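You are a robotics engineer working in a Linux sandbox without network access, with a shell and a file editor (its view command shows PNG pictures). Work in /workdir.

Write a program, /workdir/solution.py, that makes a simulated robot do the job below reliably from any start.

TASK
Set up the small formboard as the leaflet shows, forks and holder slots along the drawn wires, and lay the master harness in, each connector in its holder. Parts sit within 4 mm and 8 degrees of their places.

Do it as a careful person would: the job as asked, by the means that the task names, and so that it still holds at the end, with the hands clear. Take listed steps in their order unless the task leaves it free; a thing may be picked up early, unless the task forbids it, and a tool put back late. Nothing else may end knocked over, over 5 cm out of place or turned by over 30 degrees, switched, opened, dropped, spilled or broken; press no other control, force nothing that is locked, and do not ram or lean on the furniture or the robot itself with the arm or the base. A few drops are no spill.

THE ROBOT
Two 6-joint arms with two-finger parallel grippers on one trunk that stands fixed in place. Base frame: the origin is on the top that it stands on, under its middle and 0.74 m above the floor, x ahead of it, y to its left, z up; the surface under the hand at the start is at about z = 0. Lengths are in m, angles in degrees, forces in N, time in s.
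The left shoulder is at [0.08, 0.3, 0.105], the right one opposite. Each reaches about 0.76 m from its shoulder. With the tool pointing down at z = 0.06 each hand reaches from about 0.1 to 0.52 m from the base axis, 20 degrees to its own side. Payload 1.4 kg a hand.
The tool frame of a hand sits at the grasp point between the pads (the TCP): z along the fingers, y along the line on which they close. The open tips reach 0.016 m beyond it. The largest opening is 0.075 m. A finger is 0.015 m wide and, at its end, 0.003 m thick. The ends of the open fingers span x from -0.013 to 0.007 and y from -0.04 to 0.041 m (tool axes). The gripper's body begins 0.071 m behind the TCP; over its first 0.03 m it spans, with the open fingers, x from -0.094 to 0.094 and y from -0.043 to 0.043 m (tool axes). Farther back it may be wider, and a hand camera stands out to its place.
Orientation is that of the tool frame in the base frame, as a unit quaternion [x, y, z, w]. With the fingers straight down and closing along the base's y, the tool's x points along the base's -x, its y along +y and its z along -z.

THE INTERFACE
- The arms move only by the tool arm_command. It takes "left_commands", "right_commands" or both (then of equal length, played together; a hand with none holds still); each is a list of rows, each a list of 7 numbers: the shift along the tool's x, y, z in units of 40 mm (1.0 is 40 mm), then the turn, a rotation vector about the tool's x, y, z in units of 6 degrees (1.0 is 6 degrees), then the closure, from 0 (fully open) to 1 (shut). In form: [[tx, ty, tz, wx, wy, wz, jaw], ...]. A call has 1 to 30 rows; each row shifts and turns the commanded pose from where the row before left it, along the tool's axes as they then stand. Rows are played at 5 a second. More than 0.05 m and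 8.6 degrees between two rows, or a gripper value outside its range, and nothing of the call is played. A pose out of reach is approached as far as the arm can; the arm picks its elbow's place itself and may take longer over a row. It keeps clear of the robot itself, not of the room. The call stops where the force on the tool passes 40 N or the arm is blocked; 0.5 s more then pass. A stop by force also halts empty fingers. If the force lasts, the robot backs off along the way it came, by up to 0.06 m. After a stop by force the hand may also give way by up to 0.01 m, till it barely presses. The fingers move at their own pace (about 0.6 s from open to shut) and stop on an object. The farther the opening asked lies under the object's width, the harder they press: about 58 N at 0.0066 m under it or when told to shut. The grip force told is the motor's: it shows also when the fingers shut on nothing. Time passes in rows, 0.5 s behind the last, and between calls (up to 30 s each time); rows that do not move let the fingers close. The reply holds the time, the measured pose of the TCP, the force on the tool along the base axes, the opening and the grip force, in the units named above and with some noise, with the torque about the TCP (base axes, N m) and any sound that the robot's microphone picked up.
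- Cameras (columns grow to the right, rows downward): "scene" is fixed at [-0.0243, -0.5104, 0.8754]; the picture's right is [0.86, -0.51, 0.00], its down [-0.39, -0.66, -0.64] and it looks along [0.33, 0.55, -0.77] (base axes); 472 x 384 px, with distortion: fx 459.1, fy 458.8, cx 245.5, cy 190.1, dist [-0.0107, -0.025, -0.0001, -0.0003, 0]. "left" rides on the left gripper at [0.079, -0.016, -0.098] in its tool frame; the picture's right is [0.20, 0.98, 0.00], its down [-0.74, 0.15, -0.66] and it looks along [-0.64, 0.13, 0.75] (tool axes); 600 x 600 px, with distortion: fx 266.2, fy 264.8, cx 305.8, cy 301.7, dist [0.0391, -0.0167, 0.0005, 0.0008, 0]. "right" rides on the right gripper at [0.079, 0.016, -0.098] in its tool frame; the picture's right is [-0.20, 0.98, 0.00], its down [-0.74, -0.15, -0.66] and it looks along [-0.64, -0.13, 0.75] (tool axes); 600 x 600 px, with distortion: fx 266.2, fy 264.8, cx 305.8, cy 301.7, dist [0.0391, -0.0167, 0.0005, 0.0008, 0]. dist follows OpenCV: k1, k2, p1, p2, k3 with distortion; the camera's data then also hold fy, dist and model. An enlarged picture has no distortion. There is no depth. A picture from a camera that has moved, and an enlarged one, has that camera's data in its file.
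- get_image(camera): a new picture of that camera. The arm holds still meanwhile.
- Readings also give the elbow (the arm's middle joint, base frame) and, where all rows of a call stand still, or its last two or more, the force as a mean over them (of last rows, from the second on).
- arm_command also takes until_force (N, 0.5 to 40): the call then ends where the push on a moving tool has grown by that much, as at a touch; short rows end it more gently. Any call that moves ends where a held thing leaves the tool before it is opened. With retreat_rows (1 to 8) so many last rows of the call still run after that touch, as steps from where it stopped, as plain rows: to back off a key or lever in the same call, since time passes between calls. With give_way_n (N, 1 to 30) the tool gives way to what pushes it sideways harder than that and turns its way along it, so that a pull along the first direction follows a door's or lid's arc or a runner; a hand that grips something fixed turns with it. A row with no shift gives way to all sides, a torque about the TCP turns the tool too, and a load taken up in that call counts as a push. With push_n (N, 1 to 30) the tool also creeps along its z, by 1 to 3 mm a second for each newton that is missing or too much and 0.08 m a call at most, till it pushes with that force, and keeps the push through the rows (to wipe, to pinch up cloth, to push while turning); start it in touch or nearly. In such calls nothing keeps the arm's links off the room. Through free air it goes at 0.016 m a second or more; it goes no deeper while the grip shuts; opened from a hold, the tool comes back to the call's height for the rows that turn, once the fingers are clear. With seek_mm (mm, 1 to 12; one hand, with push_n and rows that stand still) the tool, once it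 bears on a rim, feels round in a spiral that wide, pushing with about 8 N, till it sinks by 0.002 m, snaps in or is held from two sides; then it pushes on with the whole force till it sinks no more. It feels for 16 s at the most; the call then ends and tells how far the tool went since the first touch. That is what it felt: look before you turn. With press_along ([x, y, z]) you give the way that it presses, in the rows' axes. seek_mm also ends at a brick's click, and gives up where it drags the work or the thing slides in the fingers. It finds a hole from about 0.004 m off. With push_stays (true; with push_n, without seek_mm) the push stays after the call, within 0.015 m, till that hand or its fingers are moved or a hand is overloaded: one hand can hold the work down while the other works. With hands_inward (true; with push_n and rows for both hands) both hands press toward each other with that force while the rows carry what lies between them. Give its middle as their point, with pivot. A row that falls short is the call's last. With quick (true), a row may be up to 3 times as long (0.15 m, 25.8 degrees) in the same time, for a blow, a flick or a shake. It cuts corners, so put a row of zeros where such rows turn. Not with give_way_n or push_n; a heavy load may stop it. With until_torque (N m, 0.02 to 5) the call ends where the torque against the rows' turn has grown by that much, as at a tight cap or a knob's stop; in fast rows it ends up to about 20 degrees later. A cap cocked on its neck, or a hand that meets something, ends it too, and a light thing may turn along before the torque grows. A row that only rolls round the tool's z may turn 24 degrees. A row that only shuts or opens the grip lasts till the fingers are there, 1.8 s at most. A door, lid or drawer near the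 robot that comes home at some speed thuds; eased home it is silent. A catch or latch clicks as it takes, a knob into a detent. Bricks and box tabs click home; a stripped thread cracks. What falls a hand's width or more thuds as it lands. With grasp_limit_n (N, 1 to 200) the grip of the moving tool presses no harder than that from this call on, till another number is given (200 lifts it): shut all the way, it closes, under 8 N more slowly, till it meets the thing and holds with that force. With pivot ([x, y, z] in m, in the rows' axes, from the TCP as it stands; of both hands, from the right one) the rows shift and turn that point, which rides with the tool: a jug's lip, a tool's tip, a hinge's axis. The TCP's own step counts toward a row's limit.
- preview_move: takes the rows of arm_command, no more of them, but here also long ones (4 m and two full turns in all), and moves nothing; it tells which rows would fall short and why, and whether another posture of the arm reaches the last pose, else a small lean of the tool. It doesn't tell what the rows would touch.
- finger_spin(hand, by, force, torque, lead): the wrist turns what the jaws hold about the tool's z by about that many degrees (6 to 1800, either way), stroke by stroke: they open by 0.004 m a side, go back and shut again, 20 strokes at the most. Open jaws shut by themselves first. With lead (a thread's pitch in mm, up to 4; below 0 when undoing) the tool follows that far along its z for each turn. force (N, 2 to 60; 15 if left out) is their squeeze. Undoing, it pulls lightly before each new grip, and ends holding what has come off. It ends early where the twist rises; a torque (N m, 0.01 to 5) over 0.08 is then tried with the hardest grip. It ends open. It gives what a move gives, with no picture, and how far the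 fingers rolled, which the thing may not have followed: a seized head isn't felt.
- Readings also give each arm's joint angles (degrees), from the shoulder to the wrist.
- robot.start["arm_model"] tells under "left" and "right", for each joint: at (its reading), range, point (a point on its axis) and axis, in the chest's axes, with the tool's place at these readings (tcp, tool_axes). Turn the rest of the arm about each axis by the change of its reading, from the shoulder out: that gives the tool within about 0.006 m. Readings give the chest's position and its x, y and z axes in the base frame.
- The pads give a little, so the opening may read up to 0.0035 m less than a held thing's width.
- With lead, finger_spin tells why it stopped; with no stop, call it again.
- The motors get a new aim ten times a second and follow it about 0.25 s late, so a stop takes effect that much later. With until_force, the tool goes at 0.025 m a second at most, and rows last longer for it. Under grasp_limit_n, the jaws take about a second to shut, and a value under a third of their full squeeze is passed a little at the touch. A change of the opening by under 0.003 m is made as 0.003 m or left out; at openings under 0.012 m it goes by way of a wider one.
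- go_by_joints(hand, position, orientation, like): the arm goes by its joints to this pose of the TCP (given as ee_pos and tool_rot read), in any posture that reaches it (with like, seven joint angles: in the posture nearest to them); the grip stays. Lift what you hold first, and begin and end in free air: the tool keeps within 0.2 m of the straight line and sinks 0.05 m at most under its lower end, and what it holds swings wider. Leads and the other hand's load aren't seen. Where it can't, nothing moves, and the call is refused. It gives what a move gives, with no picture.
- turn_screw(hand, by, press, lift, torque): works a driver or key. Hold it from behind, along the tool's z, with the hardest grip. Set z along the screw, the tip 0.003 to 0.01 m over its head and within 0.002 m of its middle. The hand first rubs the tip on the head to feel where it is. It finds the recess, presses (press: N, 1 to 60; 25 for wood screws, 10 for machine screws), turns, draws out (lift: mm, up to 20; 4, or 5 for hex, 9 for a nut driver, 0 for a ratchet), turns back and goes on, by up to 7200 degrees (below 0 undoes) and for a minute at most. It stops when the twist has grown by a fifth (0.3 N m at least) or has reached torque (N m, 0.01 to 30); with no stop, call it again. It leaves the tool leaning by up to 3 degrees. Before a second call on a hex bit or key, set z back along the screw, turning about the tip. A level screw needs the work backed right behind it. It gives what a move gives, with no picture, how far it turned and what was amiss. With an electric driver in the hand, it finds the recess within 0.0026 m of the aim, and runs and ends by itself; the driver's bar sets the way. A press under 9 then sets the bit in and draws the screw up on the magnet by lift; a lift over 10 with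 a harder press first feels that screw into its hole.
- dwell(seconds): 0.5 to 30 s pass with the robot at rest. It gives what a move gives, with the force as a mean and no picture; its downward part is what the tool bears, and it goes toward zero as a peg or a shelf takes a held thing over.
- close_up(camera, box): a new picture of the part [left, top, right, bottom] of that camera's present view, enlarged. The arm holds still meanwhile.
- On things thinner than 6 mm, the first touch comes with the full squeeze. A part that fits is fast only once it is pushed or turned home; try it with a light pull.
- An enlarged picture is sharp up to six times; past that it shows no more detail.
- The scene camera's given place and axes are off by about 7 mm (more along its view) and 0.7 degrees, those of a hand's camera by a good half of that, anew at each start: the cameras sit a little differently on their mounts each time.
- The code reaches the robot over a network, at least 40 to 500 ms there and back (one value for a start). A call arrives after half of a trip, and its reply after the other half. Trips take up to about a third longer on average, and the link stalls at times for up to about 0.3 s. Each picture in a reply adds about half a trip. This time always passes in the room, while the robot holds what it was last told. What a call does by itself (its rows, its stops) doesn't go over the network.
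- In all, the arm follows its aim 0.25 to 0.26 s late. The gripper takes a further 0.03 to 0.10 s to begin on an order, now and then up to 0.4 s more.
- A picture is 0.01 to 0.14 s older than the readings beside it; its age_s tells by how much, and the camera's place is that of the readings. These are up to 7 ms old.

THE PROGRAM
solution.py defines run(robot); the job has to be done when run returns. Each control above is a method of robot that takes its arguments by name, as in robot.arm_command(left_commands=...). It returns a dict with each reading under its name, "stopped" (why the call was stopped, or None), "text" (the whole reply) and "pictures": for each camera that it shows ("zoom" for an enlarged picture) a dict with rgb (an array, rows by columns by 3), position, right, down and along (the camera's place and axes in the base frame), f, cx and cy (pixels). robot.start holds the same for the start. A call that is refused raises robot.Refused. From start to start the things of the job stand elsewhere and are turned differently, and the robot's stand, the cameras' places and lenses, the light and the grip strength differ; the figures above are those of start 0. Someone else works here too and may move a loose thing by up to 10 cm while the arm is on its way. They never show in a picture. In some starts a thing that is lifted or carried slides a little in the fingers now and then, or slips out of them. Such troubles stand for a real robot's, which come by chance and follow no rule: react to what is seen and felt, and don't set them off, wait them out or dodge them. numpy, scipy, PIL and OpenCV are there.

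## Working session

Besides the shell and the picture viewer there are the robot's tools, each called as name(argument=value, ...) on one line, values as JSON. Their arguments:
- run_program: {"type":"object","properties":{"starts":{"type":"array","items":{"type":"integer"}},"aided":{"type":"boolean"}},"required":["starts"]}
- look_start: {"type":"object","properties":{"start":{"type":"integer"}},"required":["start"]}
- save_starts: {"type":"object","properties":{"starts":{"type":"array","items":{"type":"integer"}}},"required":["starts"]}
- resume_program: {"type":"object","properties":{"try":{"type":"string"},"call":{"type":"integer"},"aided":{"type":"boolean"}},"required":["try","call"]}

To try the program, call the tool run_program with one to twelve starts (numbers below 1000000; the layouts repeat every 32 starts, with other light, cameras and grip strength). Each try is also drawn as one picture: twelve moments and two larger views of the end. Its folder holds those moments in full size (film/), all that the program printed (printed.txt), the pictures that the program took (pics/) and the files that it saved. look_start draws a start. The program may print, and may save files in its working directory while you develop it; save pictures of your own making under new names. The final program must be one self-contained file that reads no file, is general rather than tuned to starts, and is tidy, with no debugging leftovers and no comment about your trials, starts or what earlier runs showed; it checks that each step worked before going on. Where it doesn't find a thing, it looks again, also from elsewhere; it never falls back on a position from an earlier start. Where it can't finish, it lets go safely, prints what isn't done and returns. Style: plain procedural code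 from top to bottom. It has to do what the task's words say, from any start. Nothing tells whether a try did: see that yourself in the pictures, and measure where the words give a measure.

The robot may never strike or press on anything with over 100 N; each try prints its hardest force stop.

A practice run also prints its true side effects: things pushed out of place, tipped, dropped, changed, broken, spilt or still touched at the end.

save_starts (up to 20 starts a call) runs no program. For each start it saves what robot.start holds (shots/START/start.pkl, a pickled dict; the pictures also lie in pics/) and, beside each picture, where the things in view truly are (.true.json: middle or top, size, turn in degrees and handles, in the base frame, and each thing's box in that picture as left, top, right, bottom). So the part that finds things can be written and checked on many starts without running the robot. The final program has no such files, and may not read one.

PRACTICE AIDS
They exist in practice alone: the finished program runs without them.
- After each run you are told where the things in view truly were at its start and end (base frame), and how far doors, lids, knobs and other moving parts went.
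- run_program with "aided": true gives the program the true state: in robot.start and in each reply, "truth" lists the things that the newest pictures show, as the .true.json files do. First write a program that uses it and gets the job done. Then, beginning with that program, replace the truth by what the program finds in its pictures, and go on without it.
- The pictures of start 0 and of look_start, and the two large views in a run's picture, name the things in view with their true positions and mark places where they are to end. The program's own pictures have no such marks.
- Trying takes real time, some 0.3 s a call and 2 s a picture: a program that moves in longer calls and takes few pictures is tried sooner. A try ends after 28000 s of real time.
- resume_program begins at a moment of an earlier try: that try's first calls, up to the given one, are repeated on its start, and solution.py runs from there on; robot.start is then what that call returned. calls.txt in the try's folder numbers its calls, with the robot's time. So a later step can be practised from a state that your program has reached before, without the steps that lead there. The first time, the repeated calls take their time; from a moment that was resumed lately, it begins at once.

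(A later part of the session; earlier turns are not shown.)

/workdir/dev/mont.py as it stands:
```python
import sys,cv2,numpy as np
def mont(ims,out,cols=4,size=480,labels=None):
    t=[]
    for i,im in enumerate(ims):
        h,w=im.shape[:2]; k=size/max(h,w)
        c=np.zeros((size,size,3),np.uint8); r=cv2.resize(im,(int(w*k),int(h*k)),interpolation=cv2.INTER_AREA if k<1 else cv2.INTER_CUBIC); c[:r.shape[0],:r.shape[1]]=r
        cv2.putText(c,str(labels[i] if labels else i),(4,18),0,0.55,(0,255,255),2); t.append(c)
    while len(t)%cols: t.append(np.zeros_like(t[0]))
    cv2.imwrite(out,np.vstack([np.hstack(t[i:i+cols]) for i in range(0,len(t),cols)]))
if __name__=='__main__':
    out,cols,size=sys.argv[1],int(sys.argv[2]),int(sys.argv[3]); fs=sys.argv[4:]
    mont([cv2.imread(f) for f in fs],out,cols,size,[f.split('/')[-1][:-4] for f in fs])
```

```bash
cd /workdir/dev; cat src/11_plan.py src/19_main.py
```

```text
# ---------------------------------------------------------------- planning a move

LIFTS = np.array([0, 10, 22, 38, 55, 72]) * MM
LEAST_CLEARANCE = 1.2 * MM
EXTRA_MOVE, POOR_HOLD, UNKNOWN_WAY_ON = 2.5, 8.0, 12.0


def straight_way_up(tools):
    """The poses through which the tool should leave a grasp: straight up, and then backward too."""
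    ways = np.repeat(tools[..., None, :, :], len(LIFTS), -3)
    ways[..., 2, 3] += LIFTS
    ways[..., :2, 3] -= 0.7 * np.maximum(LIFTS - 0.038, 0)[:, None] * ways[..., :2, 2]
    return ways


def way_up(arm, tool):
    """The way up from a grasp, bent where it would leave the arm's reach."""
    return tool_of(arm, within_reach(joints_for(arm, straight_way_up(tool))))


def stance_clearance(arm, tools, widths, gap, obstacles):
    """How clear the arm stays at each grasp and on its way there, and the room left in its joints."""
    ways = straight_way_up(tools)
    joints = joints_for(arm, ways)
    room, joints = joint_room(joints), within_reach(joints)
    starts_straight = length(tool_of(arm, joints[:, 2])[:, :3, 3] - ways[:, 2, :3, 3]) < 3 * MM
    clearance = np.where((room[:, 0] > LEAST_ROOM) & starts_straight, 0.03, -1.0)
    for step, opened in [(0, 1), (0, 0), (1, 0)] + [(step, 1) for step in range(1, len(LIFTS))]:
        alive = np.flatnonzero(clearance > -2 * MM)
        for part in np.array_split(alive, len(alive) // 400 + 1) if len(alive) else []:
            clearance[part] = np.minimum(clearance[part], arm_clearance(
                arm, joints[part, step], obstacles, widths[part] + 2 * gap * opened))
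    return clearance, room.min(1)


def guard_costs(arm, tools, widths):
    """What it costs that the robot may stop short of each grasp to keep clear of itself."""
    costs = np.zeros(len(tools))
    near = np.flatnonzero(tools[:, 0, 3] < 0.3)
    for part in np.array_split(near, len(near) // 400 + 1) if len(near) else []:
        joints = joints_for(arm, straight_way_up(tools[part]))
        clearance = np.min([guard_clearance(arm, joints[:, step], widths[part] + 2 * LEAST_GAP) for step in (0, 3)], 0)
        costs[part] = 6 * np.maximum(1 - clearance / (6 * MM), 0) ** 2
    return costs


def stance_costs(arm, poses, holds, obstacles):
    """What it costs to stand at each of a thing's poses with each hold; infinite where that can't be."""
    tools = (poses[:, None] @ holds.poses).reshape(-1, 4, 4)
    widths, costs = np.tile(holds.widths, len(poses)), np.full(len(tools), np.inf)
    likely = (tools[:, 2, 2] < -0.3) & (np.abs(tools[:, 2, 1]) < 0.85)
    likely[likely] = joint_room(joints_for(arm, tools[likely])) > LEAST_ROOM
    if likely.any():
        clearance, room = stance_clearance(arm, tools[likely], widths[likely], LEAST_GAP, obstacles)
        costs[likely] = (2.5 * np.maximum(1 - clearance / 0.008, 0) ** 2 + 3 * np.maximum(1 - room / (8 * DEG), 0) ** 2
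                         + 2 * np.abs(tools[likely, 2, 1]) + np.where(clearance < LEAST_CLEARANCE, np.inf, 0))
    free = np.isfinite(costs)
    if free.any():
        costs[free] += guard_costs(arm, tools[free], widths[free])
        for setback in arm.setbacks:
            distance, angle = pose_gap(setback, tools[free])
            costs[free] += 5 * np.exp(-(distance / 0.02) ** 2 - (angle / (25 * DEG)) ** 2)
    return costs.reshape(len(poses), len(holds.poses))


def some_of(holds, chosen):
    return Record(poses=holds.poses[chosen], widths=holds.widths[chosen], costs=holds.costs[chosen])


def holds_at(arm, pose, holds, obstacles):
    """Those of the holds that an arm can take on a thing at this pose, with that cost added."""
    costs = holds.costs + stance_costs(arm, pose[None], holds, obstacles)[0]
    return some_of(Record(poses=holds.poses, widths=holds.widths, costs=costs), np.isfinite(costs))


def varied(holds, count):
    """A few of the holds: cheap ones that differ from each other."""
    costs, chosen = holds.costs.copy(), []
    while len(chosen) < min(count, len(costs)):
        chosen.append(costs.argmin())
        distance, angle = pose_gap(holds.poses[chosen[-1]], holds.poses)
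        costs += 3 * np.exp(-(distance / 0.007) ** 2 - (angle / (16 * DEG)) ** 2)
        costs[chosen[-1]] = np.inf
    return some_of(holds, np.array(chosen, int))


def hole_stops(plate, hole, count, cost=0.0):
    """The ways in which a thing can sit in a hole. A stop is a pose on a plate, or on the table."""
    return [Record(plate=plate, pose=hole @ turn(Z, 2 * np.pi * index / count), cost=cost) for index in range(count)]


def place_stops(place):
    kind, x, y, angle = place
    pose = shift(x * MM, y * MM, HARNESS_ON_BOARD * (kind == "harness")) @ turn(Z, angle * DEG)
    return hole_stops("board", pose, KINDS[kind].symmetry)


def stop_poses(job, stops):
    return np.array([stop.pose if stop.plate is None else getattr(job, stop.plate) @ stop.pose for stop in stops])


def sits_at(job, thing, place):
    return place[0] == thing.kind and any(np.allclose(thing.pose, pose, atol=MM)
                                          for pose in stop_poses(job, place_stops(place)))


def empty_places(job, places):
    return [place for place in places if not any(sits_at(job, thing, place) for thing in job.things)]


def loose_things(job):
    return [thing for thing in job.things if not any(sits_at(job, thing, place) for place in PLACES + [HARNESS_PLACE])]


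def has_room(kind, poses, obstacles, margin):
    """Whether a thing at each pose would keep this far from the obstacles."""
    balls = KINDS[kind].balls
    return box_clearance(carry(poses, balls[:, :3]), balls[:, 3], obstacles) > margin


def on_table(job, kind, poses):
    inland = cv2.erode(job.table, np.ones((15, 15), np.uint8), borderValue=0).astype(np.float32)
    return map_values(inland, poses, KINDS[kind].balls[::6, :3] / MM).min(1) > 0.5


def floor_obstacles(job, thing):
    bases = [obstacle for arm in job.arms.values() for obstacle in base_boxes(arm)]
    return ROBOT_BOXES + bases + leaflet_boxes(job) + plate_boxes(job) + thing_boxes(others_than(job, thing))


def waiting_stops(job, thing):
    """Where a thing can wait to be grasped anew: a part in a free hole, the harness on the table."""
    if thing.kind == "harness":
        x, y, angle = grid(np.arange(0.2, 0.46, 0.06), np.arange(-0.4, 0.7, 0.05), np.arange(0, 360, 20) * DEG)
        poses = shift(x, y, HARNESS_ON_TABLE) @ turn(Z, angle)
        poses = poses[on_table(job, "harness", poses) & has_room("harness", poses, floor_obstacles(job, thing), 0.02)]
        return [Record(plate=None, pose=pose, cost=2 * length(pose[:3, 3] - thing.pose[:3, 3])) for pose in poses]
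    stops = [stop for plate, hole in holes(job) for stop in hole_stops(plate, hole, 4, 1.0 * (plate == "board"))]
    poses = stop_poses(job, stops)
    free = has_room(thing.kind, poses, thing_boxes(others_than(job, thing)), 0.012)
    free &= length(poses[:, :3, 3] - thing.pose[:3, 3]) > 0.01
    return list(itertools.compress(stops, free))


def lying_stops(job, thing, spins):
    """Free spots on the table where a part could lie, best with its peg pointing away from an arm."""
    corners, stops = np.vstack(KINDS[thing.kind].shape.pieces), []
    runway = np.array([(x, y, 0.0) for x in (0.02, -0.02, -0.06, -0.1, -0.14) for y in (-0.015, 0.015)])
    bearing, reach = grid(np.arange(-100, 101, 8) * DEG, np.arange(0.2, 0.56, 0.04))
    for arm, swing in itertools.product(job.arms.values(), np.arange(-120, 121, 30) * DEG):
        spots = shift(*ARM_BASE[arm.side][:2, 3]) @ turn(Z, bearing) @ shift(reach) @ turn(Z, swing)
        clearance = box_clearance(carry(spots, runway), np.full(len(runway), 0.012), floor_obstacles(job, thing))
        costs = 100 * (0.03 - clearance) + 2 * length(spots[:, :3, 3] - thing.pose[:3, 3]) + 2 * abs(swing)
        costs[(clearance < 0.005) | ~on_table(job, thing.kind, spots)] = np.inf
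        for _ in range(min(6, np.isfinite(costs).sum())):
            index = costs.argmin()
            for pose in spots[index] @ turn(Y, -90 * DEG) @ turn(Z, spins) @ shift(*-KINDS[thing.kind].middle):
                lying = shift(z=-carry(pose, corners)[:, 2].min()) @ pose
                stops.append(Record(plate=None, pose=lying, cost=costs[index]))
            costs[length(spots[:, :3, 3] - spots[index, :3, 3]) < 0.07] = np.inf
    return [stop for stop in stops if np.isfinite(stop.cost)]


def cheapest_move(job, thing, options, stops, onward=0.0):
    """The cheapest of the options (an arm and its holds) that takes a thing to one of the stops, or None."""
    best = None
    for arm, holds in options if stops else []:
        costs = holds.costs + stance_costs(arm, stop_poses(job, stops), holds, obstacles_for(job, arm, thing))
        costs = costs + np.reshape(onward + np.array([stop.cost for stop in stops]), (-1, 1))
        if costs.size and costs.min() < (np.inf if best is None else best.cost):
            stop, hold = np.unravel_index(costs.argmin(), costs.shape)
            best = Record(thing=thing, arm=arm, grasp=holds.poses[hold], width=holds.widths[hold], stop=stops[stop],
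                          cost=costs.min())
    return best


def pick_options(job, thing):
    """For each arm, the holds that it can take on a thing; where all are poor and it can turn, those askew too."""
    def options_among(grasps):
        return [(arm, holds_at(arm, thing.pose, grasps, obstacles_for(job, arm, thing))) for arm in job.arms.values()]

    kind, stands_free = KINDS[thing.kind], thing.pose[2, 2] > 0.99 and thing.pose[2, 3] < (PEG_LENGTH + 3) * MM
    options = options_among(kind.grasps)
    if least_cost(options) > POOR_HOLD and stands_free and kind.askew is not None:
        options += options_among(kind.askew)
    return options


def least_cost(options):
    return min(holds.costs.min(initial=np.inf) for _, holds in options)


def move_by_waiting_stop(job, thing, options, places):
    """The best move to a stop from which the thing can go on to the first of the places."""
    stops = waiting_stops(job, thing)
    onward = np.full(len(stops), UNKNOWN_WAY_ON)
    for arm in job.arms.values() if stops and places else []:
        obstacles = obstacles_for(job, arm, thing)
        for goal in stop_poses(job, place_stops(places[0])[:1 if thing.kind == "post" else 2]):
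            holds = varied(holds_at(arm, goal, KINDS[thing.kind].grasps, obstacles), 10)
            costs = holds.costs + stance_costs(arm, stop_poses(job, stops), holds, obstacles)
            onward = np.minimum(onward, costs.min(1, initial=np.inf))
    options = [(arm, varied(holds, 30)) for arm, holds in options]
    return cheapest_move(job, thing, options, stops, onward + EXTRA_MOVE * (1 + thing.moves))


def move_by_lying_stop(job, thing, options):
    """The best move that lays a part down, if possible where it can be grasped so as to stand it up."""
    options = [(arm, varied(holds, 12)) for arm, holds in options]
    spins = {round(np.arctan2(pose[0, 1], pose[1, 1]) / DEG) % 180 for _, holds in options for pose in holds.poses}
    stops = lying_stops(job, thing, np.array([spin + flip for spin in spins for flip in (0, 180)]) * DEG)
    grasps, onward = KINDS[thing.kind].grasps, np.full(len(stops), UNKNOWN_WAY_ON)
    steep = some_of(grasps, np.abs(grasps.poses[:, 2, 2] + np.cos(40 * DEG)) < 0.01)
    for arm in job.arms.values():
        obstacles = obstacles_for(job, arm, thing)
        for index, stop in enumerate(stops):
            holds = varied(some_of(steep, np.abs((stop.pose @ steep.poses)[:, 2, 1]) < 0.1), 10)
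            onward[index] = holds_at(arm, stop.pose, holds, obstacles).costs.min(initial=onward[index])
    return cheapest_move(job, thing, options, stops, onward + UNKNOWN_WAY_ON + EXTRA_MOVE * (1 + thing.moves))


def plan_move(job, thing, options, places):
    """The next move for a thing: straight to one of the places if that is good enough, else to a stop."""
    if not np.isfinite(least_cost(options)):
        return None
    loose = thing_boxes([other for other in loose_things(job) if other is not thing])
    places = [place for place in places
              if place[0] == thing.kind and has_room(thing.kind, stop_poses(job, place_stops(place)), loose, MM).all()]
    moves = [cheapest_move(job, thing, options, [stop for place in places for stop in place_stops(place)])]
    if moves[0] is None or moves[0].cost > least_cost(options) + 1.5 + EXTRA_MOVE * (1 + thing.moves):
        moves.append(move_by_waiting_stop(job, thing, options, places))
    if not any(moves) and thing.kind != "harness":
        moves.append(move_by_lying_stop(job, thing, options))
    return min(filter(None, moves), key=lambda move: move.cost, default=None)


def next_move(job, places):
    """The next move toward filling the places: first what has strayed onto the board, last what is in the way."""
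    loose = loose_things(job)
    wanted = [thing for thing in loose if thing.kind in [place[0] for place in places]]
    waiting = [getattr(job, plate) @ hole for plate, hole in holes(job)]
    strays = [thing for thing in loose if on_plate(middle_of(thing)[None], job.board, BOARD_HALF)[0]
              and min(length(hole[:3, 3] - thing.pose[:3, 3]) for hole in waiting) > 4 * MM]
    neighbours = [thing for thing in loose if thing.moves == 0
                  and any(0 < length(middle_of(thing) - middle_of(other)) < 0.11 for other in wanted + strays)]
    for things in (strays, [thing for thing in wanted if thing.moves], wanted, neighbours):
        choices = [(thing, pick_options(job, thing)) for thing in things]
        for thing, options in sorted(choices, key=lambda choice: least_cost(choice[1])):
            move = plan_move(job, thing, options, places)
            if move is not None:
                return move
    return None


# ---------------------------------------------------------------- the job

JOB = [None]  # DEV


def new_job(robot):
    return Record(robot=robot, reply=robot.start, arms={side: new_arm(robot.start, side) for side in SIDES},
                  random=np.random.default_rng(0), board=None, block=None, leaflet=None, table=None,
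                  things=[], lost=[], sightings=[], pictures=[], is_stale=False)


def find_fixtures(job):
    if job.block is None:
        find_block(job)
    if job.leaflet is None:
        find_leaflet(job)


def look_around(job):
    """Calibrate the arms and find everything on the table; return whether the board was found."""
    if not all(calibrate_arm(job, arm) for arm in job.arms.values()):
        return False
    find_leaflet(job)
    for side in SIDES[::-1]:
        survey(job, job.arms[side])
    find_fixtures(job)
    calibrate_on_block(job)
    find_table(job)
    find_missing(job)
    search(job)
    return True


def search(job, around=None):
    """Take new pictures of the table, or of its part around a point, for as long as something is missing."""
    for _ in range(1 if around is not None else 2):
        if missing_kinds(job):
            note(job, "SEARCH", missing_kinds(job), around)  # DEV
            job.pictures = []
            for arm in job.arms.values() if around is None else nearest_arms(job, around):
                survey(job, arm, around)
            if around is None:
                find_fixtures(job)
            find_missing(job)


def look_afresh(job):
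    """Forget the block and all that isn't in its place, and find them anew."""
    for thing in loose_things(job):
        job.things = others_than(job, thing)
    job.block, job.is_stale = None, False
    search(job)


def find_lost(job):
    """Look for what has been lost from sight: where it was last, then around there, then everywhere."""
    while job.lost:
        thing, known = job.lost.pop(), len(job.things)
        if thing.kind == "harness" or inspect(job, thing.kind, middle_of(thing)) is None:
            search(job, middle_of(thing))
            search(job)
        for found in job.things[known:]:
            found.moves = thing.moves


def next_places(job):
    """The empty places of the first step that isn't done."""
    return next(filter(None, (empty_places(job, places) for places in STEPS + [[HARNESS_PLACE]])), [])


def work(job):
    """Make one move after another. Where there is none, look afresh a few times before giving up."""
    dead_ends = 0
    for _ in range(70):
        places = next_places(job)
        if not places or dead_ends > 3 or any(arm.load is not None for arm in job.arms.values()):
            return
        move = next_move(job, places)
        if move is None:
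            note(job, "STUCK")  # DEV
            dead_ends += 1
        else:
            make_move(job, move, places)
            find_lost(job)
        if move is None or job.is_stale:
            look_afresh(job)


def clear_hands(job):
    """Lower what a hand still holds till it touches down, let go of it, and park both arms."""
    for arm in job.arms.values():
        if is_holding(job, arm):
            play(job, arm, [np.append(-0.01 * tool_of(arm)[2, :3], np.zeros(3))] * 30, until_force=10.0)
            let_go(job, arm)
    for arm in job.arms.values():
        park(job, arm)


def run(robot):
    job = new_job(robot)
    JOB[0] = job  # DEV
    try:
        if look_around(job):
            say(job, "missing", missing_kinds(job), time.process_time())  # DEV
            save_job(job, "job.pkl")  # DEV
            work(job)
        else:
            print("The board wasn't found.")
    except robot.Refused as refusal:
        print("The robot refused a call:", refusal)
    clear_hands(job)
    undone = [name_of(place[0]) for place in empty_places(job, PLACES + [HARNESS_PLACE])]
    print("Not in place: " + ", ".join(undone) if undone else "The formboard is set up and the harness is laid in.")
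```

```bash
cd /workdir/dev; cat src/12_handle.py
```

```text
# ---------------------------------------------------------------- measuring at the work

def fit_from_here(job, arm, thing, guesses, covariance, reaches=(20, 14, 9, 6, 4, 3, 2)):
    """Take a picture of a thing and fit it from each guess, the likeliest first; return the best fit."""
    others, middle = others_than(job, thing), carry_point(guesses[0], KINDS[thing.kind].middle)
    if thing.kind == "harness":
        picture = take_picture(job, arm)
        view = harness_view(job, picture, others)
        fits = [fit_shape([view], KINDS["harness"].shape, guess, in_axes_of(guess, covariance), reaches[1:])
                for guess in guesses]
        scores = [fit.count for fit in fits]
    else:
        picture = take_picture(job, arm, middle - 0.006 * guesses[0][:3, 2], 0.09)
        view = part_view(job, picture, thing.kind, middle, others)
        fits = [fit_part([view], thing.kind, guess, in_axes_of(guess, covariance), reaches) for guess in guesses]
        scores = [fit.score for fit in fits]
    scores[0] += 0.08 * abs(scores[0])
    fit = fits[np.argmax(scores)]
    keep(job, "fit", picture=picture, thing=thing, pose=fit.pose, guesses=guesses, covariance=covariance)  # DEV
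    note(job, "    fit", " ".join(f"{f.match:.2f}" for f in fits[:6]), "|", round(fit.match, 2), round(fit.count), round(getattr(fit, "cover", 0)), mmdeg(inverse(guesses[0]) @ fit.pose))  # DEV
    return fit


def is_good(fit):
    return fit.match > 0.35 and fit.count > 30


def skew_of(thing):
    """The turn about its axis that would bring a held part's faces flat to the pads; zero where they about are."""
    skew = (np.arctan2(thing.in_hand[1, 1], thing.in_hand[1, 0]) + 45 * DEG) % (90 * DEG) - 45 * DEG
    return skew if KINDS[thing.kind].askew is not None and abs(skew) > 4 * DEG else 0.0


def measure_load(job, arm):
    """Find how a thing lies in the fingers; where the picture doesn't tell, that stays as it was."""
    thing, tool = arm.load, tool_of(arm)
    known, eye = tool @ thing.in_hand, (tool @ mount_of(arm))[:3, 3]
    sight = unit(known[:3, 3] - eye)
    slides = [(0, 0, 0), (0, 7, 0), (6, 3, 0), (-6, 3, 0), (0, 3, 12), (0, 3, -12)]
    spins = (0, skew_of(thing) / 2, skew_of(thing)) if skew_of(thing) else (0,)
    if thing.kind == "post" and abs(sight @ known[:3, 2]) < 0.9:
        spins = (0, -30 * DEG, 30 * DEG)
    guesses = [tool @ shift(x * MM, 0, z * MM) @ turn(Y, angle * DEG) @ thing.in_hand @ turn(Z, spin)
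               for x, z, angle in slides for spin in spins]
    turning = np.array([4, 4, 4] if thing.kind == "harness" else [0.25, 6, 0.25]) * DEG
    covariance = in_axes_of(inverse(tool), spread([3 * MM, 1.2 * MM, 3 * MM], turning))
    covariance[3:, 3:] += (len(spins) > 1) * (20 * DEG) ** 2 * np.outer(known[:3, 2], known[:3, 2])
    fit = fit_from_here(job, arm, thing, guesses, covariance)
    if not is_good(fit):
        note(job, "    in hand: UNSEEN")  # DEV
        return
    if thing.kind in HOLDERS:
        covariance += in_axes_of(inverse(tool), spread(0, np.array([2, 0, 2]) * DEG))
        cocked = fit_part([fit.sights[0].view], thing.kind, fit.pose, in_axes_of(fit.pose, covariance), (9, 6, 4, 3, 2))
        note(job, "    cocked", round(fit.match, 2), round(cocked.match, 2), mmdeg(inverse(fit.pose) @ cocked.pose))  # DEV
        fit = cocked if cocked.match > fit.match + 0.08 else fit
    known = tool_of(arm) @ thing.in_hand
    moved = carry_point(fit.pose, KINDS[thing.kind].middle) - carry_point(known, KINDS[thing.kind].middle)
    has_slid = (length(np.cross(moved, sight)) > 2.5 * MM or length(moved) > 5 * MM
                or length(np.cross(fit.pose[:3, 2], known[:3, 2])) > 5 * DEG)
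    doubtful_depth = 0.0 if has_slid or thing.kind == "harness" else 0.5 * (moved @ sight)
    note(job, "    in hand: across", round(length(np.cross(moved, sight)) / MM, 1), "along", round(moved @ sight / MM, 1), "slid" * bool(has_slid))  # DEV
    thing.in_hand = inverse(tool_of(arm)) @ shift(*-doubtful_depth * sight) @ fit.pose


def measure_seat(job, arm, stop):
    """Where a stop is, as this arm sees its plate from here; None if the plate isn't there. The block may get moved."""
    if stop.plate is None:
        return stop.pose
    picture, pose = take_picture(job, arm), getattr(job, stop.plate)
    view = plate_view(picture, screens(job, picture) + thing_boxes(job.things))
    shape = BOARD if stop.plate == "board" else BLOCK
    fit = fit_shape([view], shape, pose, spread(2 * MM, 0.5 * DEG), (8, 6, 4, 3, 2, 2))
    keep(job, "plate", picture=picture, plate=stop.plate, pose=fit.pose)  # DEV
    note(job, "    plate", round(fit.match, 2), round(fit.count), mmdeg(inverse(pose @ stop.pose) @ fit.pose @ stop.pose))  # DEV
    off = inverse(pose @ stop.pose) @ fit.pose @ stop.pose
    if stop.plate == "block" and (fit.match < 0.68 or length(off[:2, 3]) > 4 * MM or abs(heading(off)) > 0.7 * DEG):
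        note(job, "    block SHIFTED")  # DEV
        job.is_stale = True
    return fit.pose @ stop.pose if fit.match > (0.8 if job.is_stale else 0.5) and fit.count > 40 else None


# ---------------------------------------------------------------- taking a thing up

GAPS = np.array([8 * MM, 5.5 * MM, LEAST_GAP])
STILL = [np.zeros(6)]


def lose(job, thing, pose, mishap=None):
    """Give up what is known of a thing, but for the pose near which to look for it."""
    if mishap:
        print(f"The {name_of(thing.kind)} {mishap}; looking for it again.")
    note(job, "  LOST", thing.kind, np.round(pose[:3, 3], 3))  # DEV
    thing.pose, job.things = pose, others_than(job, thing)
    job.lost.append(thing)


def widest_gap(job, arm, thing, tool, width):
    """The widest gap beside a thing with which the fingers keep clear at a grasp, and how clear."""
    obstacles, gaps = obstacles_for(job, arm, thing), GAPS[-1:] if width < THIN else GAPS
    clearance = np.array([stance_clearance(arm, tool[None], np.array([width]), gap, obstacles)[0][0] for gap in gaps])
    guarded = guard_clearance(arm, joints_for(arm, np.array([tool] * len(gaps))), width + 2 * gaps)
    best = np.argmax(np.minimum(clearance, gaps / 2) + np.minimum(guarded - 4 * MM, 0))
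    return gaps[best], clearance[best]


def is_holding(job, arm):
    """Whether the load is still between the fingers; one that has left them is given up as lost."""
    if arm.load is not None and job.reply[arm.side + "_width"] < max(0.45 * arm.opening, 1.5 * MM):
        lose(job, arm.load, tool_of(arm) @ arm.load.in_hand, "has slipped out of the fingers")
        arm.load = None
    return arm.load is not None


def rise(job, arm, way):
    """Lift the hand along its way up from wherever on it it is: gently at first."""
    ahead = [pose for pose in way if pose[2, 3] > tool_of(arm)[2, 3] + 2 * MM]
    for poses, speed in ((ahead[:-3], 0.18), (ahead[-3:], 0.4)):
        if poses:
            follow(job, arm, poses, speed)


def look_again(job, arm, thing):
    """Fit a thing that is at rest, as this arm sees it from here."""
    covariance = spread([3 * MM, 3 * MM, 0.8 * MM], np.array([1.5, 1.5, 4]) * DEG)
    return fit_from_here(job, arm, thing, [thing.pose], covariance)


def has_gone(job, arm, thing):
    """Whether a thing is seen not to be where it was; the fingers may hide too much of it to tell."""
    fit = look_again(job, arm, thing)
    note(job, "  above", fit.in_sight, round(fit.match, 2), round(pose_gap(fit.pose, thing.pose)[0] / MM, 1))  # DEV
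    return pose_gap(fit.pose, thing.pose)[0] > 5 * MM if is_good(fit) else fit.in_sight > 90


def close_in(job, arm, thing, way, width):
    """Go down around a thing, making sure that it is still there, and shut the fingers; return whether they have it."""
    if follow(job, arm, way[-2:1:-1], 0.3) or settle(job, arm, way[2]) > 4 * MM:
        note(job, "  blocked above", state(job, arm, way[2]))  # DEV
        return False
    if has_gone(job, arm, thing) or follow(job, arm, way[:1], 0.15) or settle(job, arm, way[0]) > 4 * MM:
        note(job, "  blocked", state(job, arm, way[0]))  # DEV
        return False
    note(job, "  down", state(job, arm, way[0]))  # DEV
    opening, arm.load = arm.opening, thing
    measured = set_opening(job, arm, width)
    note(job, "  shut", state(job, arm, way[0]))  # DEV
    if (0.5 * width if skew_of(thing) else width - 4.5 * MM) < measured < width + 3 * MM:
        arm.opening = min(width, measured + 1.5 * MM)
        return True
    arm.load = None
    set_opening(job, arm, opening)
    return False


def take_up(job, move):
    """Look at a thing from above, grasp it and lift it; return whether it is in the hand."""
    arm, thing = move.arm, move.thing
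    way = way_up(arm, thing.pose @ move.grasp)
    above = joints_for(arm, way[-1])
    is_roomy = arm_clearance(arm, above[None], obstacles_for(job, arm), FULL_OPENING)[0] > TRAVEL_MARGIN
    if not use_arm(job, arm):
        return False
    arm.opening = FULL_OPENING if is_roomy else move.width + 2 * LEAST_GAP
    if not travel(job, arm, above):
        return False
    fit = look_again(job, arm, thing)
    if not is_good(fit):
        lose(job, thing, thing.pose, "isn't seen where it was")
        return False
    thing.pose, thing.in_hand, way = fit.pose, inverse(move.grasp), way_up(arm, fit.pose @ move.grasp)
    gap, clearance = widest_gap(job, arm, thing, way[0], move.width)
    note(job, "  gap", gap, round(clearance * 1000, 1))  # DEV
    if clearance < 0:
        return False
    set_opening(job, arm, move.width + 2 * gap)
    if close_in(job, arm, thing, way, move.width):
        job.things = others_than(job, thing)
    else:
        lose(job, thing, thing.pose, "couldn't be grasped")
    rise(job, arm, way)
    note(job, "  lifted", state(job, arm, way[-1]))  # DEV
    return is_holding(job, arm)


# ---------------------------------------------------------------- putting a thing down

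def press_down(job, arm, goal, aside=np.zeros(3), **options):
    """Press the load down lightly, with a small step aside; return whether the tool has come down to its goal."""
    turned = tool_of(arm)[:3, :3]
    rows = [np.append(aside @ turned, np.zeros(3))] + STILL * 5
    play(job, arm, rows, push_n=9.0, press_along=(-turned[2]).tolist(), **options)
    note(job, "  pressed", (aside * 1000).round(1), options, state(job, arm, goal))  # DEV
    return tool_of(arm)[2, 3] - goal[2, 3] < 7 * MM


def press_home(job, arm, goal):
    """Press the load into its seat. Where it sticks, yield to the rim's push, and at last feel for the hole."""
    aside = np.zeros(3)
    for _ in range(3):
        if press_down(job, arm, goal, aside):
            return True
        aside = np.clip(np.multiply(job.reply[arm.side + "_force"], [1, 1, 0]) / 4, -2, 2) * MM
    return press_down(job, arm, goal, seek_mm=3.0)


def let_go(job, arm):
    """Take the weight of the arm off the load, open the fingers and lift the hand away."""
    way = way_up(arm, tool_of(arm))
    gap, _ = widest_gap(job, arm, arm.load, way[0], arm.opening)
    bearing = np.clip(job.reply[arm.side + "_force"][2] / 3, 0, 5) * MM
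    play(job, arm, [np.append(way[0][2, :3] * bearing, np.zeros(3))] + STILL)
    note(job, "  eased", state(job, arm, way[0]))  # DEV
    arm.load = None
    set_opening(job, arm, max(arm.opening, job.reply[arm.side + "_width"]) + 2 * gap)
    note(job, "  opened", gap, state(job, arm, way[0]))  # DEV
    rise(job, arm, way)


def is_seated(job, arm, thing, stop):
    """Look whether a thing sits all the way down at a stop, and the right way round."""
    seat = measure_seat(job, arm, stop)
    if seat is None:
        return False
    sight = (tool_of(arm) @ mount_of(arm))[:3, 3] - carry_point(seat, KINDS[thing.kind].middle)
    beside_hole = shift(*sight / sight[2] * PEG_LENGTH * MM) @ seat
    guesses = [shift(z=height * MM) @ seat for height in range(0, 15, 2)] + [beside_hole]
    guesses += [seat @ turn(Z, spin * DEG) for spin in range(90, 360 // KINDS[thing.kind].symmetry, 90)]
    fit = fit_from_here(job, arm, thing, guesses, spread([0.5 * MM, 0.5 * MM, MM], DEG), (9, 6, 4, 3, 2))
    note(job, "    seated within", is_good(fit) and round(farthest_off(thing.kind, fit.pose, seat) / MM, 1))  # DEV
    return is_good(fit) and fit.match > 0.5 and farthest_off(thing.kind, fit.pose, seat) < SEATED


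def lower_into(job, arm, stop):
    """From above a stop, measure the load and its seat and bring the two together; return whether it went in."""
    thing = arm.load
    entry = 0.0 if stop.plate is None else 27 * MM if thing.kind == "harness" else PEG_LENGTH * MM
    way = way_up(arm, stop_poses(job, [stop])[0] @ inverse(thing.in_hand))
    lowest, highest = way[0][2, 3] + entry + 16 * MM, tool_of(arm)[2, 3] - 5 * MM
    waypoints = [pose for pose in way[::-1] if lowest < pose[2, 3] < highest]
    if follow(job, arm, waypoints + [shift(z=entry + 14 * MM) @ way[0]]) or not is_holding(job, arm):
        return False
    seat = measure_seat(job, arm, stop)
    if seat is None:
        return False
    measure_load(job, arm)
    goal = seat @ inverse(thing.in_hand)
    above = shift(z=entry + 4 * MM) @ goal
    if widest_gap(job, arm, thing, goal, arm.opening)[1] < -MM or follow(job, arm, [above], 0.2):
        return False
    settle(job, arm, above, 0.5 * MM)
    note(job, "  entry", state(job, arm, shift(z=entry + 4 * MM) @ goal))  # DEV
    follow(job, arm, [shift(z=-1.5 * MM) @ goal], 0.05, until_force=10.0)
    note(job, "  lowered", state(job, arm, goal))  # DEV
    if not is_holding(job, arm) or stop.plate is None:
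        return is_holding(job, arm)
    return press_home(job, arm, goal)


def put_down(job, arm, stop):
    """Take the load to a stop, leave it there and look at it; return whether it was left there."""
    thing, seat = arm.load, stop_poses(job, [stop])[0]
    arrived = travel(job, arm, joints_for(arm, way_up(arm, seat @ inverse(thing.in_hand))[-1]))
    if not is_holding(job, arm) or not arrived:
        return False
    for _ in range(2):
        if lower_into(job, arm, stop):
            let_go(job, arm)
            thing.pose, thing.moves = seat, thing.moves + 1
            if stop.plate is None or thing.kind == "harness":
                lose(job, thing, seat)
            elif is_seated(job, arm, thing, stop):
                job.things.append(thing)
            else:
                lose(job, thing, seat, "isn't seen to sit in its hole")
            return True
        if not is_holding(job, arm):
            break
        print(f"The {name_of(thing.kind)} didn't go in.")
    rise(job, arm, way_up(arm, seat @ inverse(thing.in_hand)))
    return False


def lay_down(job, arm, tool):
    """Lower the load toward a pose of the tool till it touches, and let go of it."""
    thing, way = arm.load, way_up(arm, tool)
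    arrived = travel(job, arm, joints_for(arm, way[-1]))
    if is_holding(job, arm) and arrived:
        follow(job, arm, [*way[-2:0:-1], shift(z=-MM) @ tool], 0.12, until_force=8.0)
    if is_holding(job, arm) and arrived:
        pose = tool_of(arm) @ thing.in_hand
        let_go(job, arm)
        lose(job, thing, pose)


def put_back(job, arm):
    """Leave the load where it was taken from or, failing that, on a free spot of the table."""
    thing = arm.load
    lay_down(job, arm, thing.pose @ inverse(thing.in_hand))
    for _ in range(3):
        if not is_holding(job, arm):
            return
        options = present_hold(arm)
        move = (move_by_waiting_stop(job, thing, options, []) if thing.kind == "harness"
                else move_by_lying_stop(job, thing, options))
        if move is not None:
            arm.setbacks.append(stop_poses(job, [move.stop])[0] @ move.grasp)
            lay_down(job, arm, arm.setbacks[-1])


def present_hold(arm):
    return [(arm, grasp_table([(inverse(arm.load.in_hand), arm.opening, 0.0)]))]


def make_move(job, move, places):
    """Take a thing up and bring it on, choosing its stop anew by how it has come to lie in the fingers.

    Each pose of the tool at which something fails is kept as a setback, which later plans avoid.
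    """
    arm, thing = move.arm, move.thing
    note(job, describe(job, move))  # DEV
    if not take_up(job, move):
        note(job, "  SETBACK not taken")  # DEV
        arm.setbacks.append(thing.pose @ move.grasp)
        return
    for _ in range(4):
        measure_load(job, arm)
        onward = plan_move(job, thing, present_hold(arm), places)
        note(job, " ", onward and describe(job, onward))  # DEV
        if onward is None:
            break
        if put_down(job, arm, onward.stop) or not is_holding(job, arm):
            return
        note(job, "  SETBACK not put")  # DEV
        arm.setbacks.append(stop_poses(job, [onward.stop])[0] @ onward.grasp)
    note(job, "  SETBACK put back")  # DEV
    arm.setbacks.append(thing.pose @ move.grasp)
    put_back(job, arm)
```

```bash
cd /workdir; ls runs/024_start113 runs/024_start113/k | head -40; cd dev; cat kview.py; python3 kview.py 024_start113 653 659
```

```text
runs/024_start113:
calls.txt
film
film.png
job.pkl
k
log.txt
pics
printed.txt
rec.pkl
solution.py

runs/024_start113/k:
0268_fit.pkl
0271_fit.pkl
0277_fit.pkl
0280_plate.pkl
0281_fit.pkl
0292_plate.pkl
0293_fit.pkl
0296_fit.pkl
0301_fit.pkl
0307_fit.pkl
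0310_plate.pkl
0311_fit.pkl
0320_plate.pkl
0321_fit.pkl
0324_fit.pkl
0330_fit.pkl
0336_fit.pkl
0339_plate.pkl
0340_fit.pkl
0351_plate.pkl
0352_fit.pkl
0355_fit.pkl
0359_fit.pkl
0365_fit.pkl
0368_plate.pkl
0369_fit.pkl
0380_plate.pkl
exec(open('/workdir/dev/dbg.py').read())
def truth_at(R,n):
    return R.log[n-1][2].get('truth') or []
def kload(run,n): return pickle.load(open(glob.glob(f'/workdir/runs/{run}/k/{n:04d}_*.pkl')[0],'rb'))
def true_frame(job,y=None):
    """matrix from my frame to the true frame, by the board (true x 0.33, yaw -90)"""
    y=min((0.2,0.1,0.15,0.25,0.05,0.0,0.3),key=lambda v:abs(v-job.board[1,3])) if y is None else y
    return shift(0.33,y,0.026)@turn(Z,-90*DEG)@inverse(job.board)
if __name__=='__main__':
    ims=[];labels=[];Rs={}
    for a in sys.argv[1:]:
        if 'start' in a: run=a; R=Rs.setdefault(run,Replay('/workdir/runs/'+run)); continue
        n=int(a); k=kload(run,n); shape=KINDS[k.thing.kind].shape if hasattr(k,'thing') else (BOARD if k.plate=='board' else BLOCK)
        im=draw_shape(k.picture,shape,k.guesses[0],col=(255,0,255)) if hasattr(k,'guesses') else None
        ims.append(draw_shape(k.picture,shape,k.pose,im))
        P=true_frame(k.job)@k.pose
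        near=sorted(truth_at(R,n),key=lambda t:length(np.array(t['centre'])-P[:3,3]))[:1]
        labels.append(f"{n} tilt {np.degrees(np.arccos(k.pose[2,2])):.1f} "+''.join(f"true {t.get('tilt')} yaw {t['yaw']}/{heading(P)/DEG:.1f}" for t in near))
        print(labels[-1],near and near[0]['centre'],P[:3,3].round(4))
    show(ims,3,500,labels)
653 tilt 0.2 true 0 yaw -62.0/117.6 [0.578, -0.137, 0.02] [ 0.5784 -0.138   0.014 ]
659 tilt 0.2 true 90 yaw -98.0/117.5 [0.614, -0.184, 0.019] [ 0.5786 -0.1381  0.014 ]
```

View /workdir/runs/024_start113/film.png

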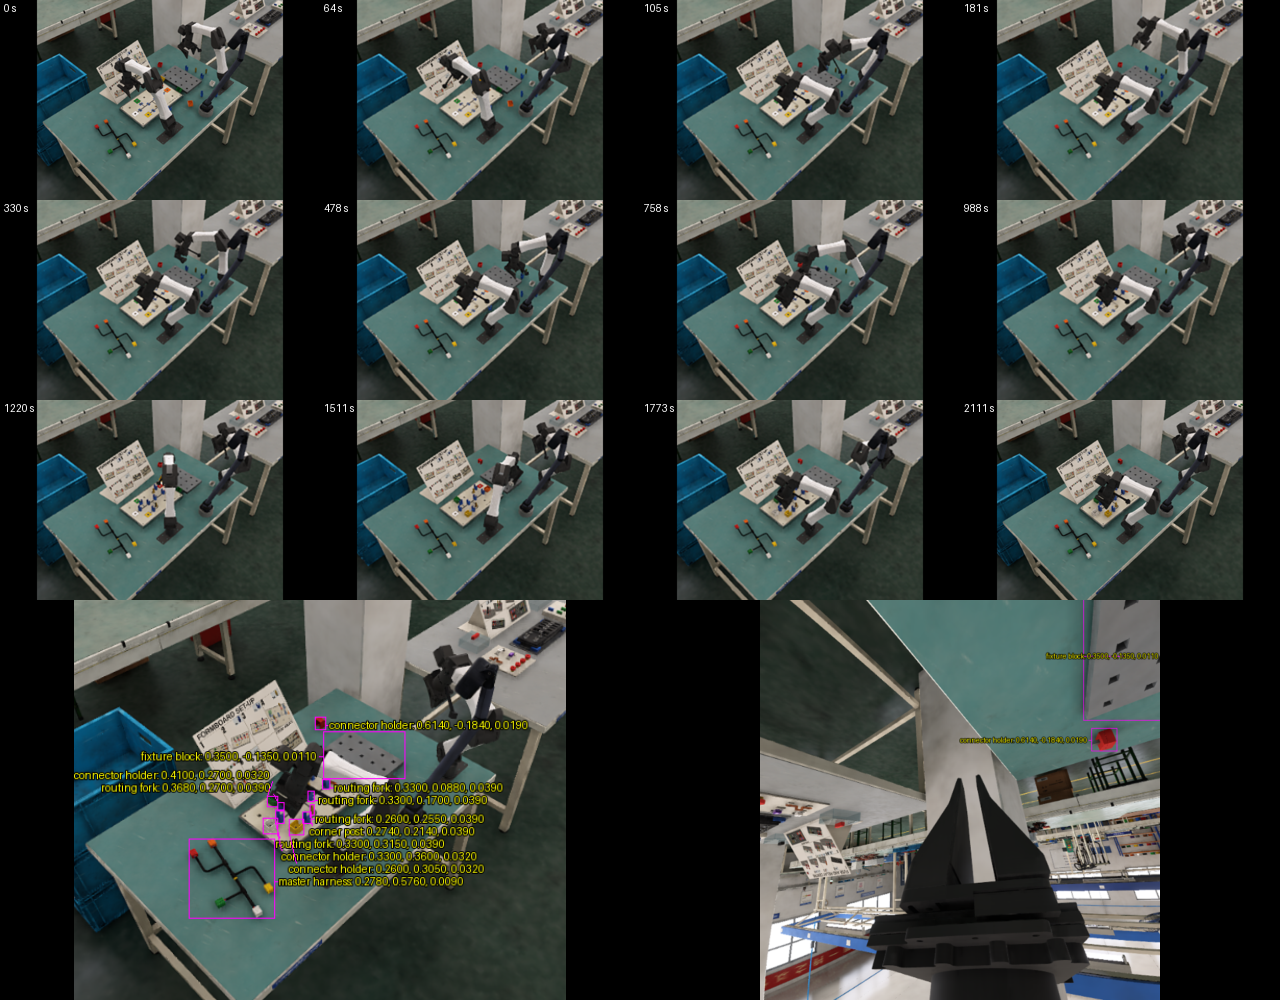

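View /workdir/dev/v/m.png

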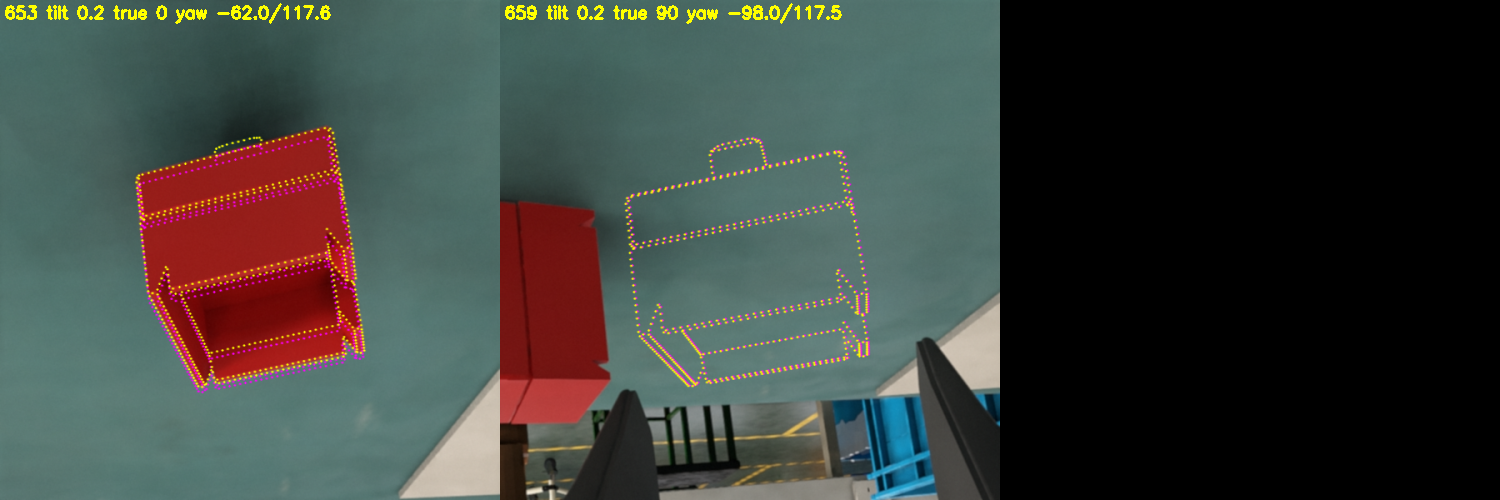

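```bash
cd /workdir; sed -n 648,668p runs/024_start113/calls.txt | cut -c1-250; cat dev/src/07_move.py; cat dev/dbg.py
```

```text
648 1321.1 s arm_command
649 1321.1 s close_up
650 1321.3 s close_up
651 1325.9 s arm_command
652 1329.7 s arm_command
653 1329.7 s close_up
654 1331.5 s arm_command
655 1333.4 s arm_command
656 1334.7 s arm_command
657 1335.8 s arm_command
658 1337.0 s arm_command
659 1337.0 s close_up
660 1339.1 s arm_command
661 1341.5 s arm_command
662 1341.6 s close_up
663 1347.0 s arm_command
664 1347.1 s close_up
665 1357.6 s arm_command
666 1358.8 s arm_command
667 1358.8 s close_up
668 1368.0 s arm_command


# ---------------------------------------------------------------- moving

TRAVEL_MARGIN = 5 * MM


def play(job, arm, rows, **options):
    """Play rows (twists of the tool) with the arm's present opening; return why it stopped, if it did."""
    closure = float(np.clip(1 - arm.opening / FULL_OPENING, 0, 1)) if arm.load is None else 1.0
    rows = [[*(row[:3] / 0.04).tolist(), *(row[3:] / (6 * DEG)).tolist(), closure] for row in np.array(rows)]
    for first in range(0, len(rows), 30):
        job.reply = job.robot.arm_command(**{arm.side + "_commands": rows[first:first + 30]}, **options)
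        arm.joints = solve_joints(arm.side, read_tool(job.reply, arm.side), NO_ERRORS)
        if job.reply["stopped"]:
            return job.reply["stopped"]
    return None


def rows_through(arm, postures, speed):
    """Rows that lead along a dense list of postures, at a share of the top speed and with soft ends.

    A nearly stretched arm starts to swing when it is hurried, so it goes slowly.
    """
    poses = tool_pose(arm.side, postures, NO_ERRORS)
    distance, angle = pose_gap(poses[:-1], poses[1:])
    effort = np.max([distance / 0.04, angle / (7 * DEG), np.abs(np.diff(postures, axis=0)).max(1) / (10 * DEG)], 0)
    speeds = np.minimum(speed, np.interp(postures[1:, 2], [28 * DEG, 50 * DEG], [0.22, 1.0]))
    progress = np.concatenate([[0], np.cumsum(effort / speeds + 1e-9)])
    count = int(np.ceil(progress[-1] + 1.0))
    pace = np.cumsum(np.minimum(1, np.minimum(np.arange(count) + 1, count - np.arange(count)) / 2))
    stops = np.concatenate([[0], pace / pace[-1] * progress[-1]])
    joints = np.column_stack([np.interp(stops, progress, column) for column in postures.T])
    poses = tool_pose(arm.side, joints, NO_ERRORS)
    return list(to_twist(inverse(poses[:-1]) @ poses[1:]))


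def joint_line(*postures):
    legs = [np.linspace(a, b, int(np.abs(b - a).max() / (2 * DEG)) + 2)[1:] for a, b in zip(postures, postures[1:])]
    return np.vstack([postures[0]] + legs)


def straight_line(arm, goal, start=None):
    """The postures that take the tool straight to a pose."""
    start = tool_of(arm) if start is None else start
    twist = to_twist(inverse(start) @ goal)
    count = int(max(length(twist[:3]) / (4 * MM), length(twist[3:]) / (2 * DEG))) + 2
    return joints_for(arm, start @ from_twist(np.outer(np.linspace(0, 1, count), twist)))


def follow(job, arm, poses, speed=0.35, **options):
    """Take the tool along straight lines through poses; return why it stopped, if it did."""
    path = np.vstack([arm.joints] + [straight_line(arm, goal, start)[1:] for start, goal in zip([None, *poses], poses)])
    if joint_room(path).min() < -3 * DEG:
        return "out of reach"
    return play(job, arm, rows_through(arm, path, speed) + [np.zeros(6)], **options)


def settle(job, arm, goal, tolerance=0.7 * MM):
    """Make up for what the soft joints have left between the tool and its goal; return what is left."""
    for _ in range(3):
        distance, angle = pose_gap(tool_of(arm), goal)
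        is_bearing = job.reply[arm.side + "_force"][2] > 7 and tool_of(arm)[2, 3] > goal[2, 3]
        if distance + 0.04 * angle < tolerance + 0.3 * MM or is_bearing or follow(job, arm, [goal]):
            break
    return pose_gap(tool_of(arm), goal)[0]


def load_balls(arm):
    if arm.load is None:
        return None
    balls = KINDS[arm.load.kind].balls
    return np.column_stack([carry(arm.load.in_hand, balls[:, :3]), balls[:, 3]])


def find_path(job, arm, goal, obstacles):
    """Postures from the present one to the goal that keep clear, or come no nearer than the ends are."""
    def clearance(postures):
        opening = max(arm.opening, job.reply[arm.side + "_width"])
        return arm_clearance(arm, postures, obstacles, opening, load_balls(arm))

    def is_free(*corners):
        path = joint_line(*corners)
        from_start, from_goal = np.abs(path - arm.joints).max(1), np.abs(path - goal).max(1)
        needed = np.minimum(TRAVEL_MARGIN, np.minimum(ends[0] + 0.03 * from_start, ends[1] + 0.03 * from_goal) - MM)
        return all(np.all(clearance(path[part]) >= needed[part]) for part in (np.s_[2::4], np.s_[:]))

    def raised(joints):
        return [np.clip(joints + np.array([0, -lift, -lift * fold, lift * (1 + fold) / 2, 0, 0]) * DEG,
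                        JOINTS_LOW, JOINTS_HIGH) for lift, fold in ((8, 0), (10, 1), (22, 0), (8, 3), (40, -0.4))]

    ends = clearance(np.array([arm.joints, goal]))
    if is_free(arm.joints, goal):
        return joint_line(arm.joints, goal)
    starts = [joints for joints in raised(arm.joints) if is_free(arm.joints, joints)] + [arm.joints]
    goals = [joints for joints in raised(goal) if is_free(joints, goal)] + [goal]
    for first, last in itertools.product(starts, goals):
        if is_free(first, last):
            return joint_line(arm.joints, first, last, goal)
    for attempt in range(300):
        first, last = starts[job.random.integers(len(starts))], goals[job.random.integers(len(goals))]
        between = (first + last) / 2 + job.random.normal(0, (15 + attempt / 6) * DEG, 6)
        between = np.clip(between, JOINTS_LOW, JOINTS_HIGH)
        if 95 * DEG < between[1:4].sum() < 235 * DEG and is_free(first, between, last):
            return joint_line(arm.joints, first, between, last, goal)
    return None


def travel(job, arm, goal):
    """Go to a posture through free air; return whether the arm got there."""
    path = find_path(job, arm, goal, airspace_for(job, arm)) if joint_room(goal) > -3 * DEG else None
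    if path is None:
        return False
    stopped = play(job, arm, rows_through(arm, path, 1.0 if arm.load is None else 0.7) + [np.zeros(6)] * 2)
    return not stopped and pose_gap(tool_of(arm), tool_of(arm, goal))[0] < 0.015


def set_opening(job, arm, opening, **options):
    arm.opening = opening
    play(job, arm, [np.zeros(6)] * 3, **options)
    return job.reply[arm.side + "_width"]


def park(job, arm):
    return np.abs(arm.joints - PARKED[arm.side]).max() < 5 * DEG or travel(job, arm, PARKED[arm.side])


def use_arm(job, arm):
    """Make room for an arm by parking the other one; return whether that worked."""
    return all(park(job, other) for other in job.arms.values() if other is not arm)


# ---------------------------------------------------------------- choosing viewpoints

def viewpoints(job, arm, point, distances=(0.16, 0.3), count=1500):
    """Free postures from which the camera sees a point clear of the fingers, with the ways to the camera."""
    draw = job.random.uniform
    rays = unit(np.column_stack([draw(-0.45, 0.45, count), draw(-0.85, -0.3, count), np.ones(count)]))
    bearing = np.arctan2(*(point - ARM_BASE[arm.side][:3, 3])[1::-1])
    tools = (turn(Z, bearing + draw(-115, 115, count) * DEG) @ turn(Y, draw(120, 205, count) * DEG)
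             @ turn(X, draw(-35, 35, count) * DEG))
    aims = carry(mount_of(arm), rays * draw(*distances, count)[:, None])
    tools[:, :3, 3] = point - np.einsum("nij,nj->ni", tools[:, :3, :3], aims)
    joints = joints_for(arm, tools)
    eyes = (tools @ mount_of(arm))[:, :3, 3]
    keep = (joint_room(joints) > 2 * DEG) & (unit(eyes - point)[:, 2] > 0.5)
    keep &= ~sight_blocked(eyes, point + 0.01 * UP, standing_boxes(job, arm))
    joints, eyes = joints[keep], eyes[keep]
    keep = arm_clearance(arm, joints, airspace_for(job, arm), arm.opening, load_balls(arm)) > TRAVEL_MARGIN + 3 * MM
    return joints[keep], eyes[keep] - point


def joint_travel(arm, joints):
    return np.abs((joints - arm.joints) * [2, 2, 2, 1, 1, 1]).max(-1)


def go_to_best(job, arm, postures, costs):
    """Travel to the cheapest posture that can be reached; return its index, or None."""
    for index in np.argsort(costs)[:4]:
        if travel(job, arm, postures[index]):
            return index
    return None
import sys; sys.path.insert(0,'/workdir/dev')
src=open('/workdir/dev/sol.py').read()+open('/workdir/dev/rec.py').read()
exec(compile(src,'/workdir/dev/solrec.py','exec'))
open('/workdir/dev/solrec.py','w').write(src)
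from mont import mont
np.set_printoptions(suppress=True,linewidth=200)
def load_job(f): return pickle.load(open(f,'rb'))
def draw_fit(picture,fit,im=None,k=1):
    im=picture.rgb[...,::-1].copy() if im is None else im
    if fit is None: return im
    ss=[s for s in fit.sights if np.allclose(s.view.camera,camera_of(picture),atol=2e-3) and s.view.f==picture.f] or fit.sights[:len(fit.sights)==1]
    for p,m in (zip(ss[0].edges.pixels,ss[0].edges.matched) if ss else []):
        cv2.circle(im,(int(p[0]*8),int(p[1]*8)),8*k,(0,255,0) if m>0.4 else (255,0,255),-1,cv2.LINE_AA,3)
    return im
def draw_shape(picture,shape,pose,im=None,col=(0,255,255),k=1):
    im=picture.rgb[...,::-1].copy() if im is None else im
    local=inverse(camera_of(picture))@pose
    idx,_,_=visible_edges(shape,local); P=carry(local,shape.points[idx]); P=P[P[:,2]>0.02]
    for p in np.clip(project(picture,P),-999,1999): cv2.circle(im,(int(p[0]*8),int(p[1]*8)),6*k,col,-1,cv2.LINE_AA,3)
    return im
def show(ims,cols=4,size=450,labels=None,out='/workdir/dev/v/m.png'): mont(ims,out,cols,size,labels)
```

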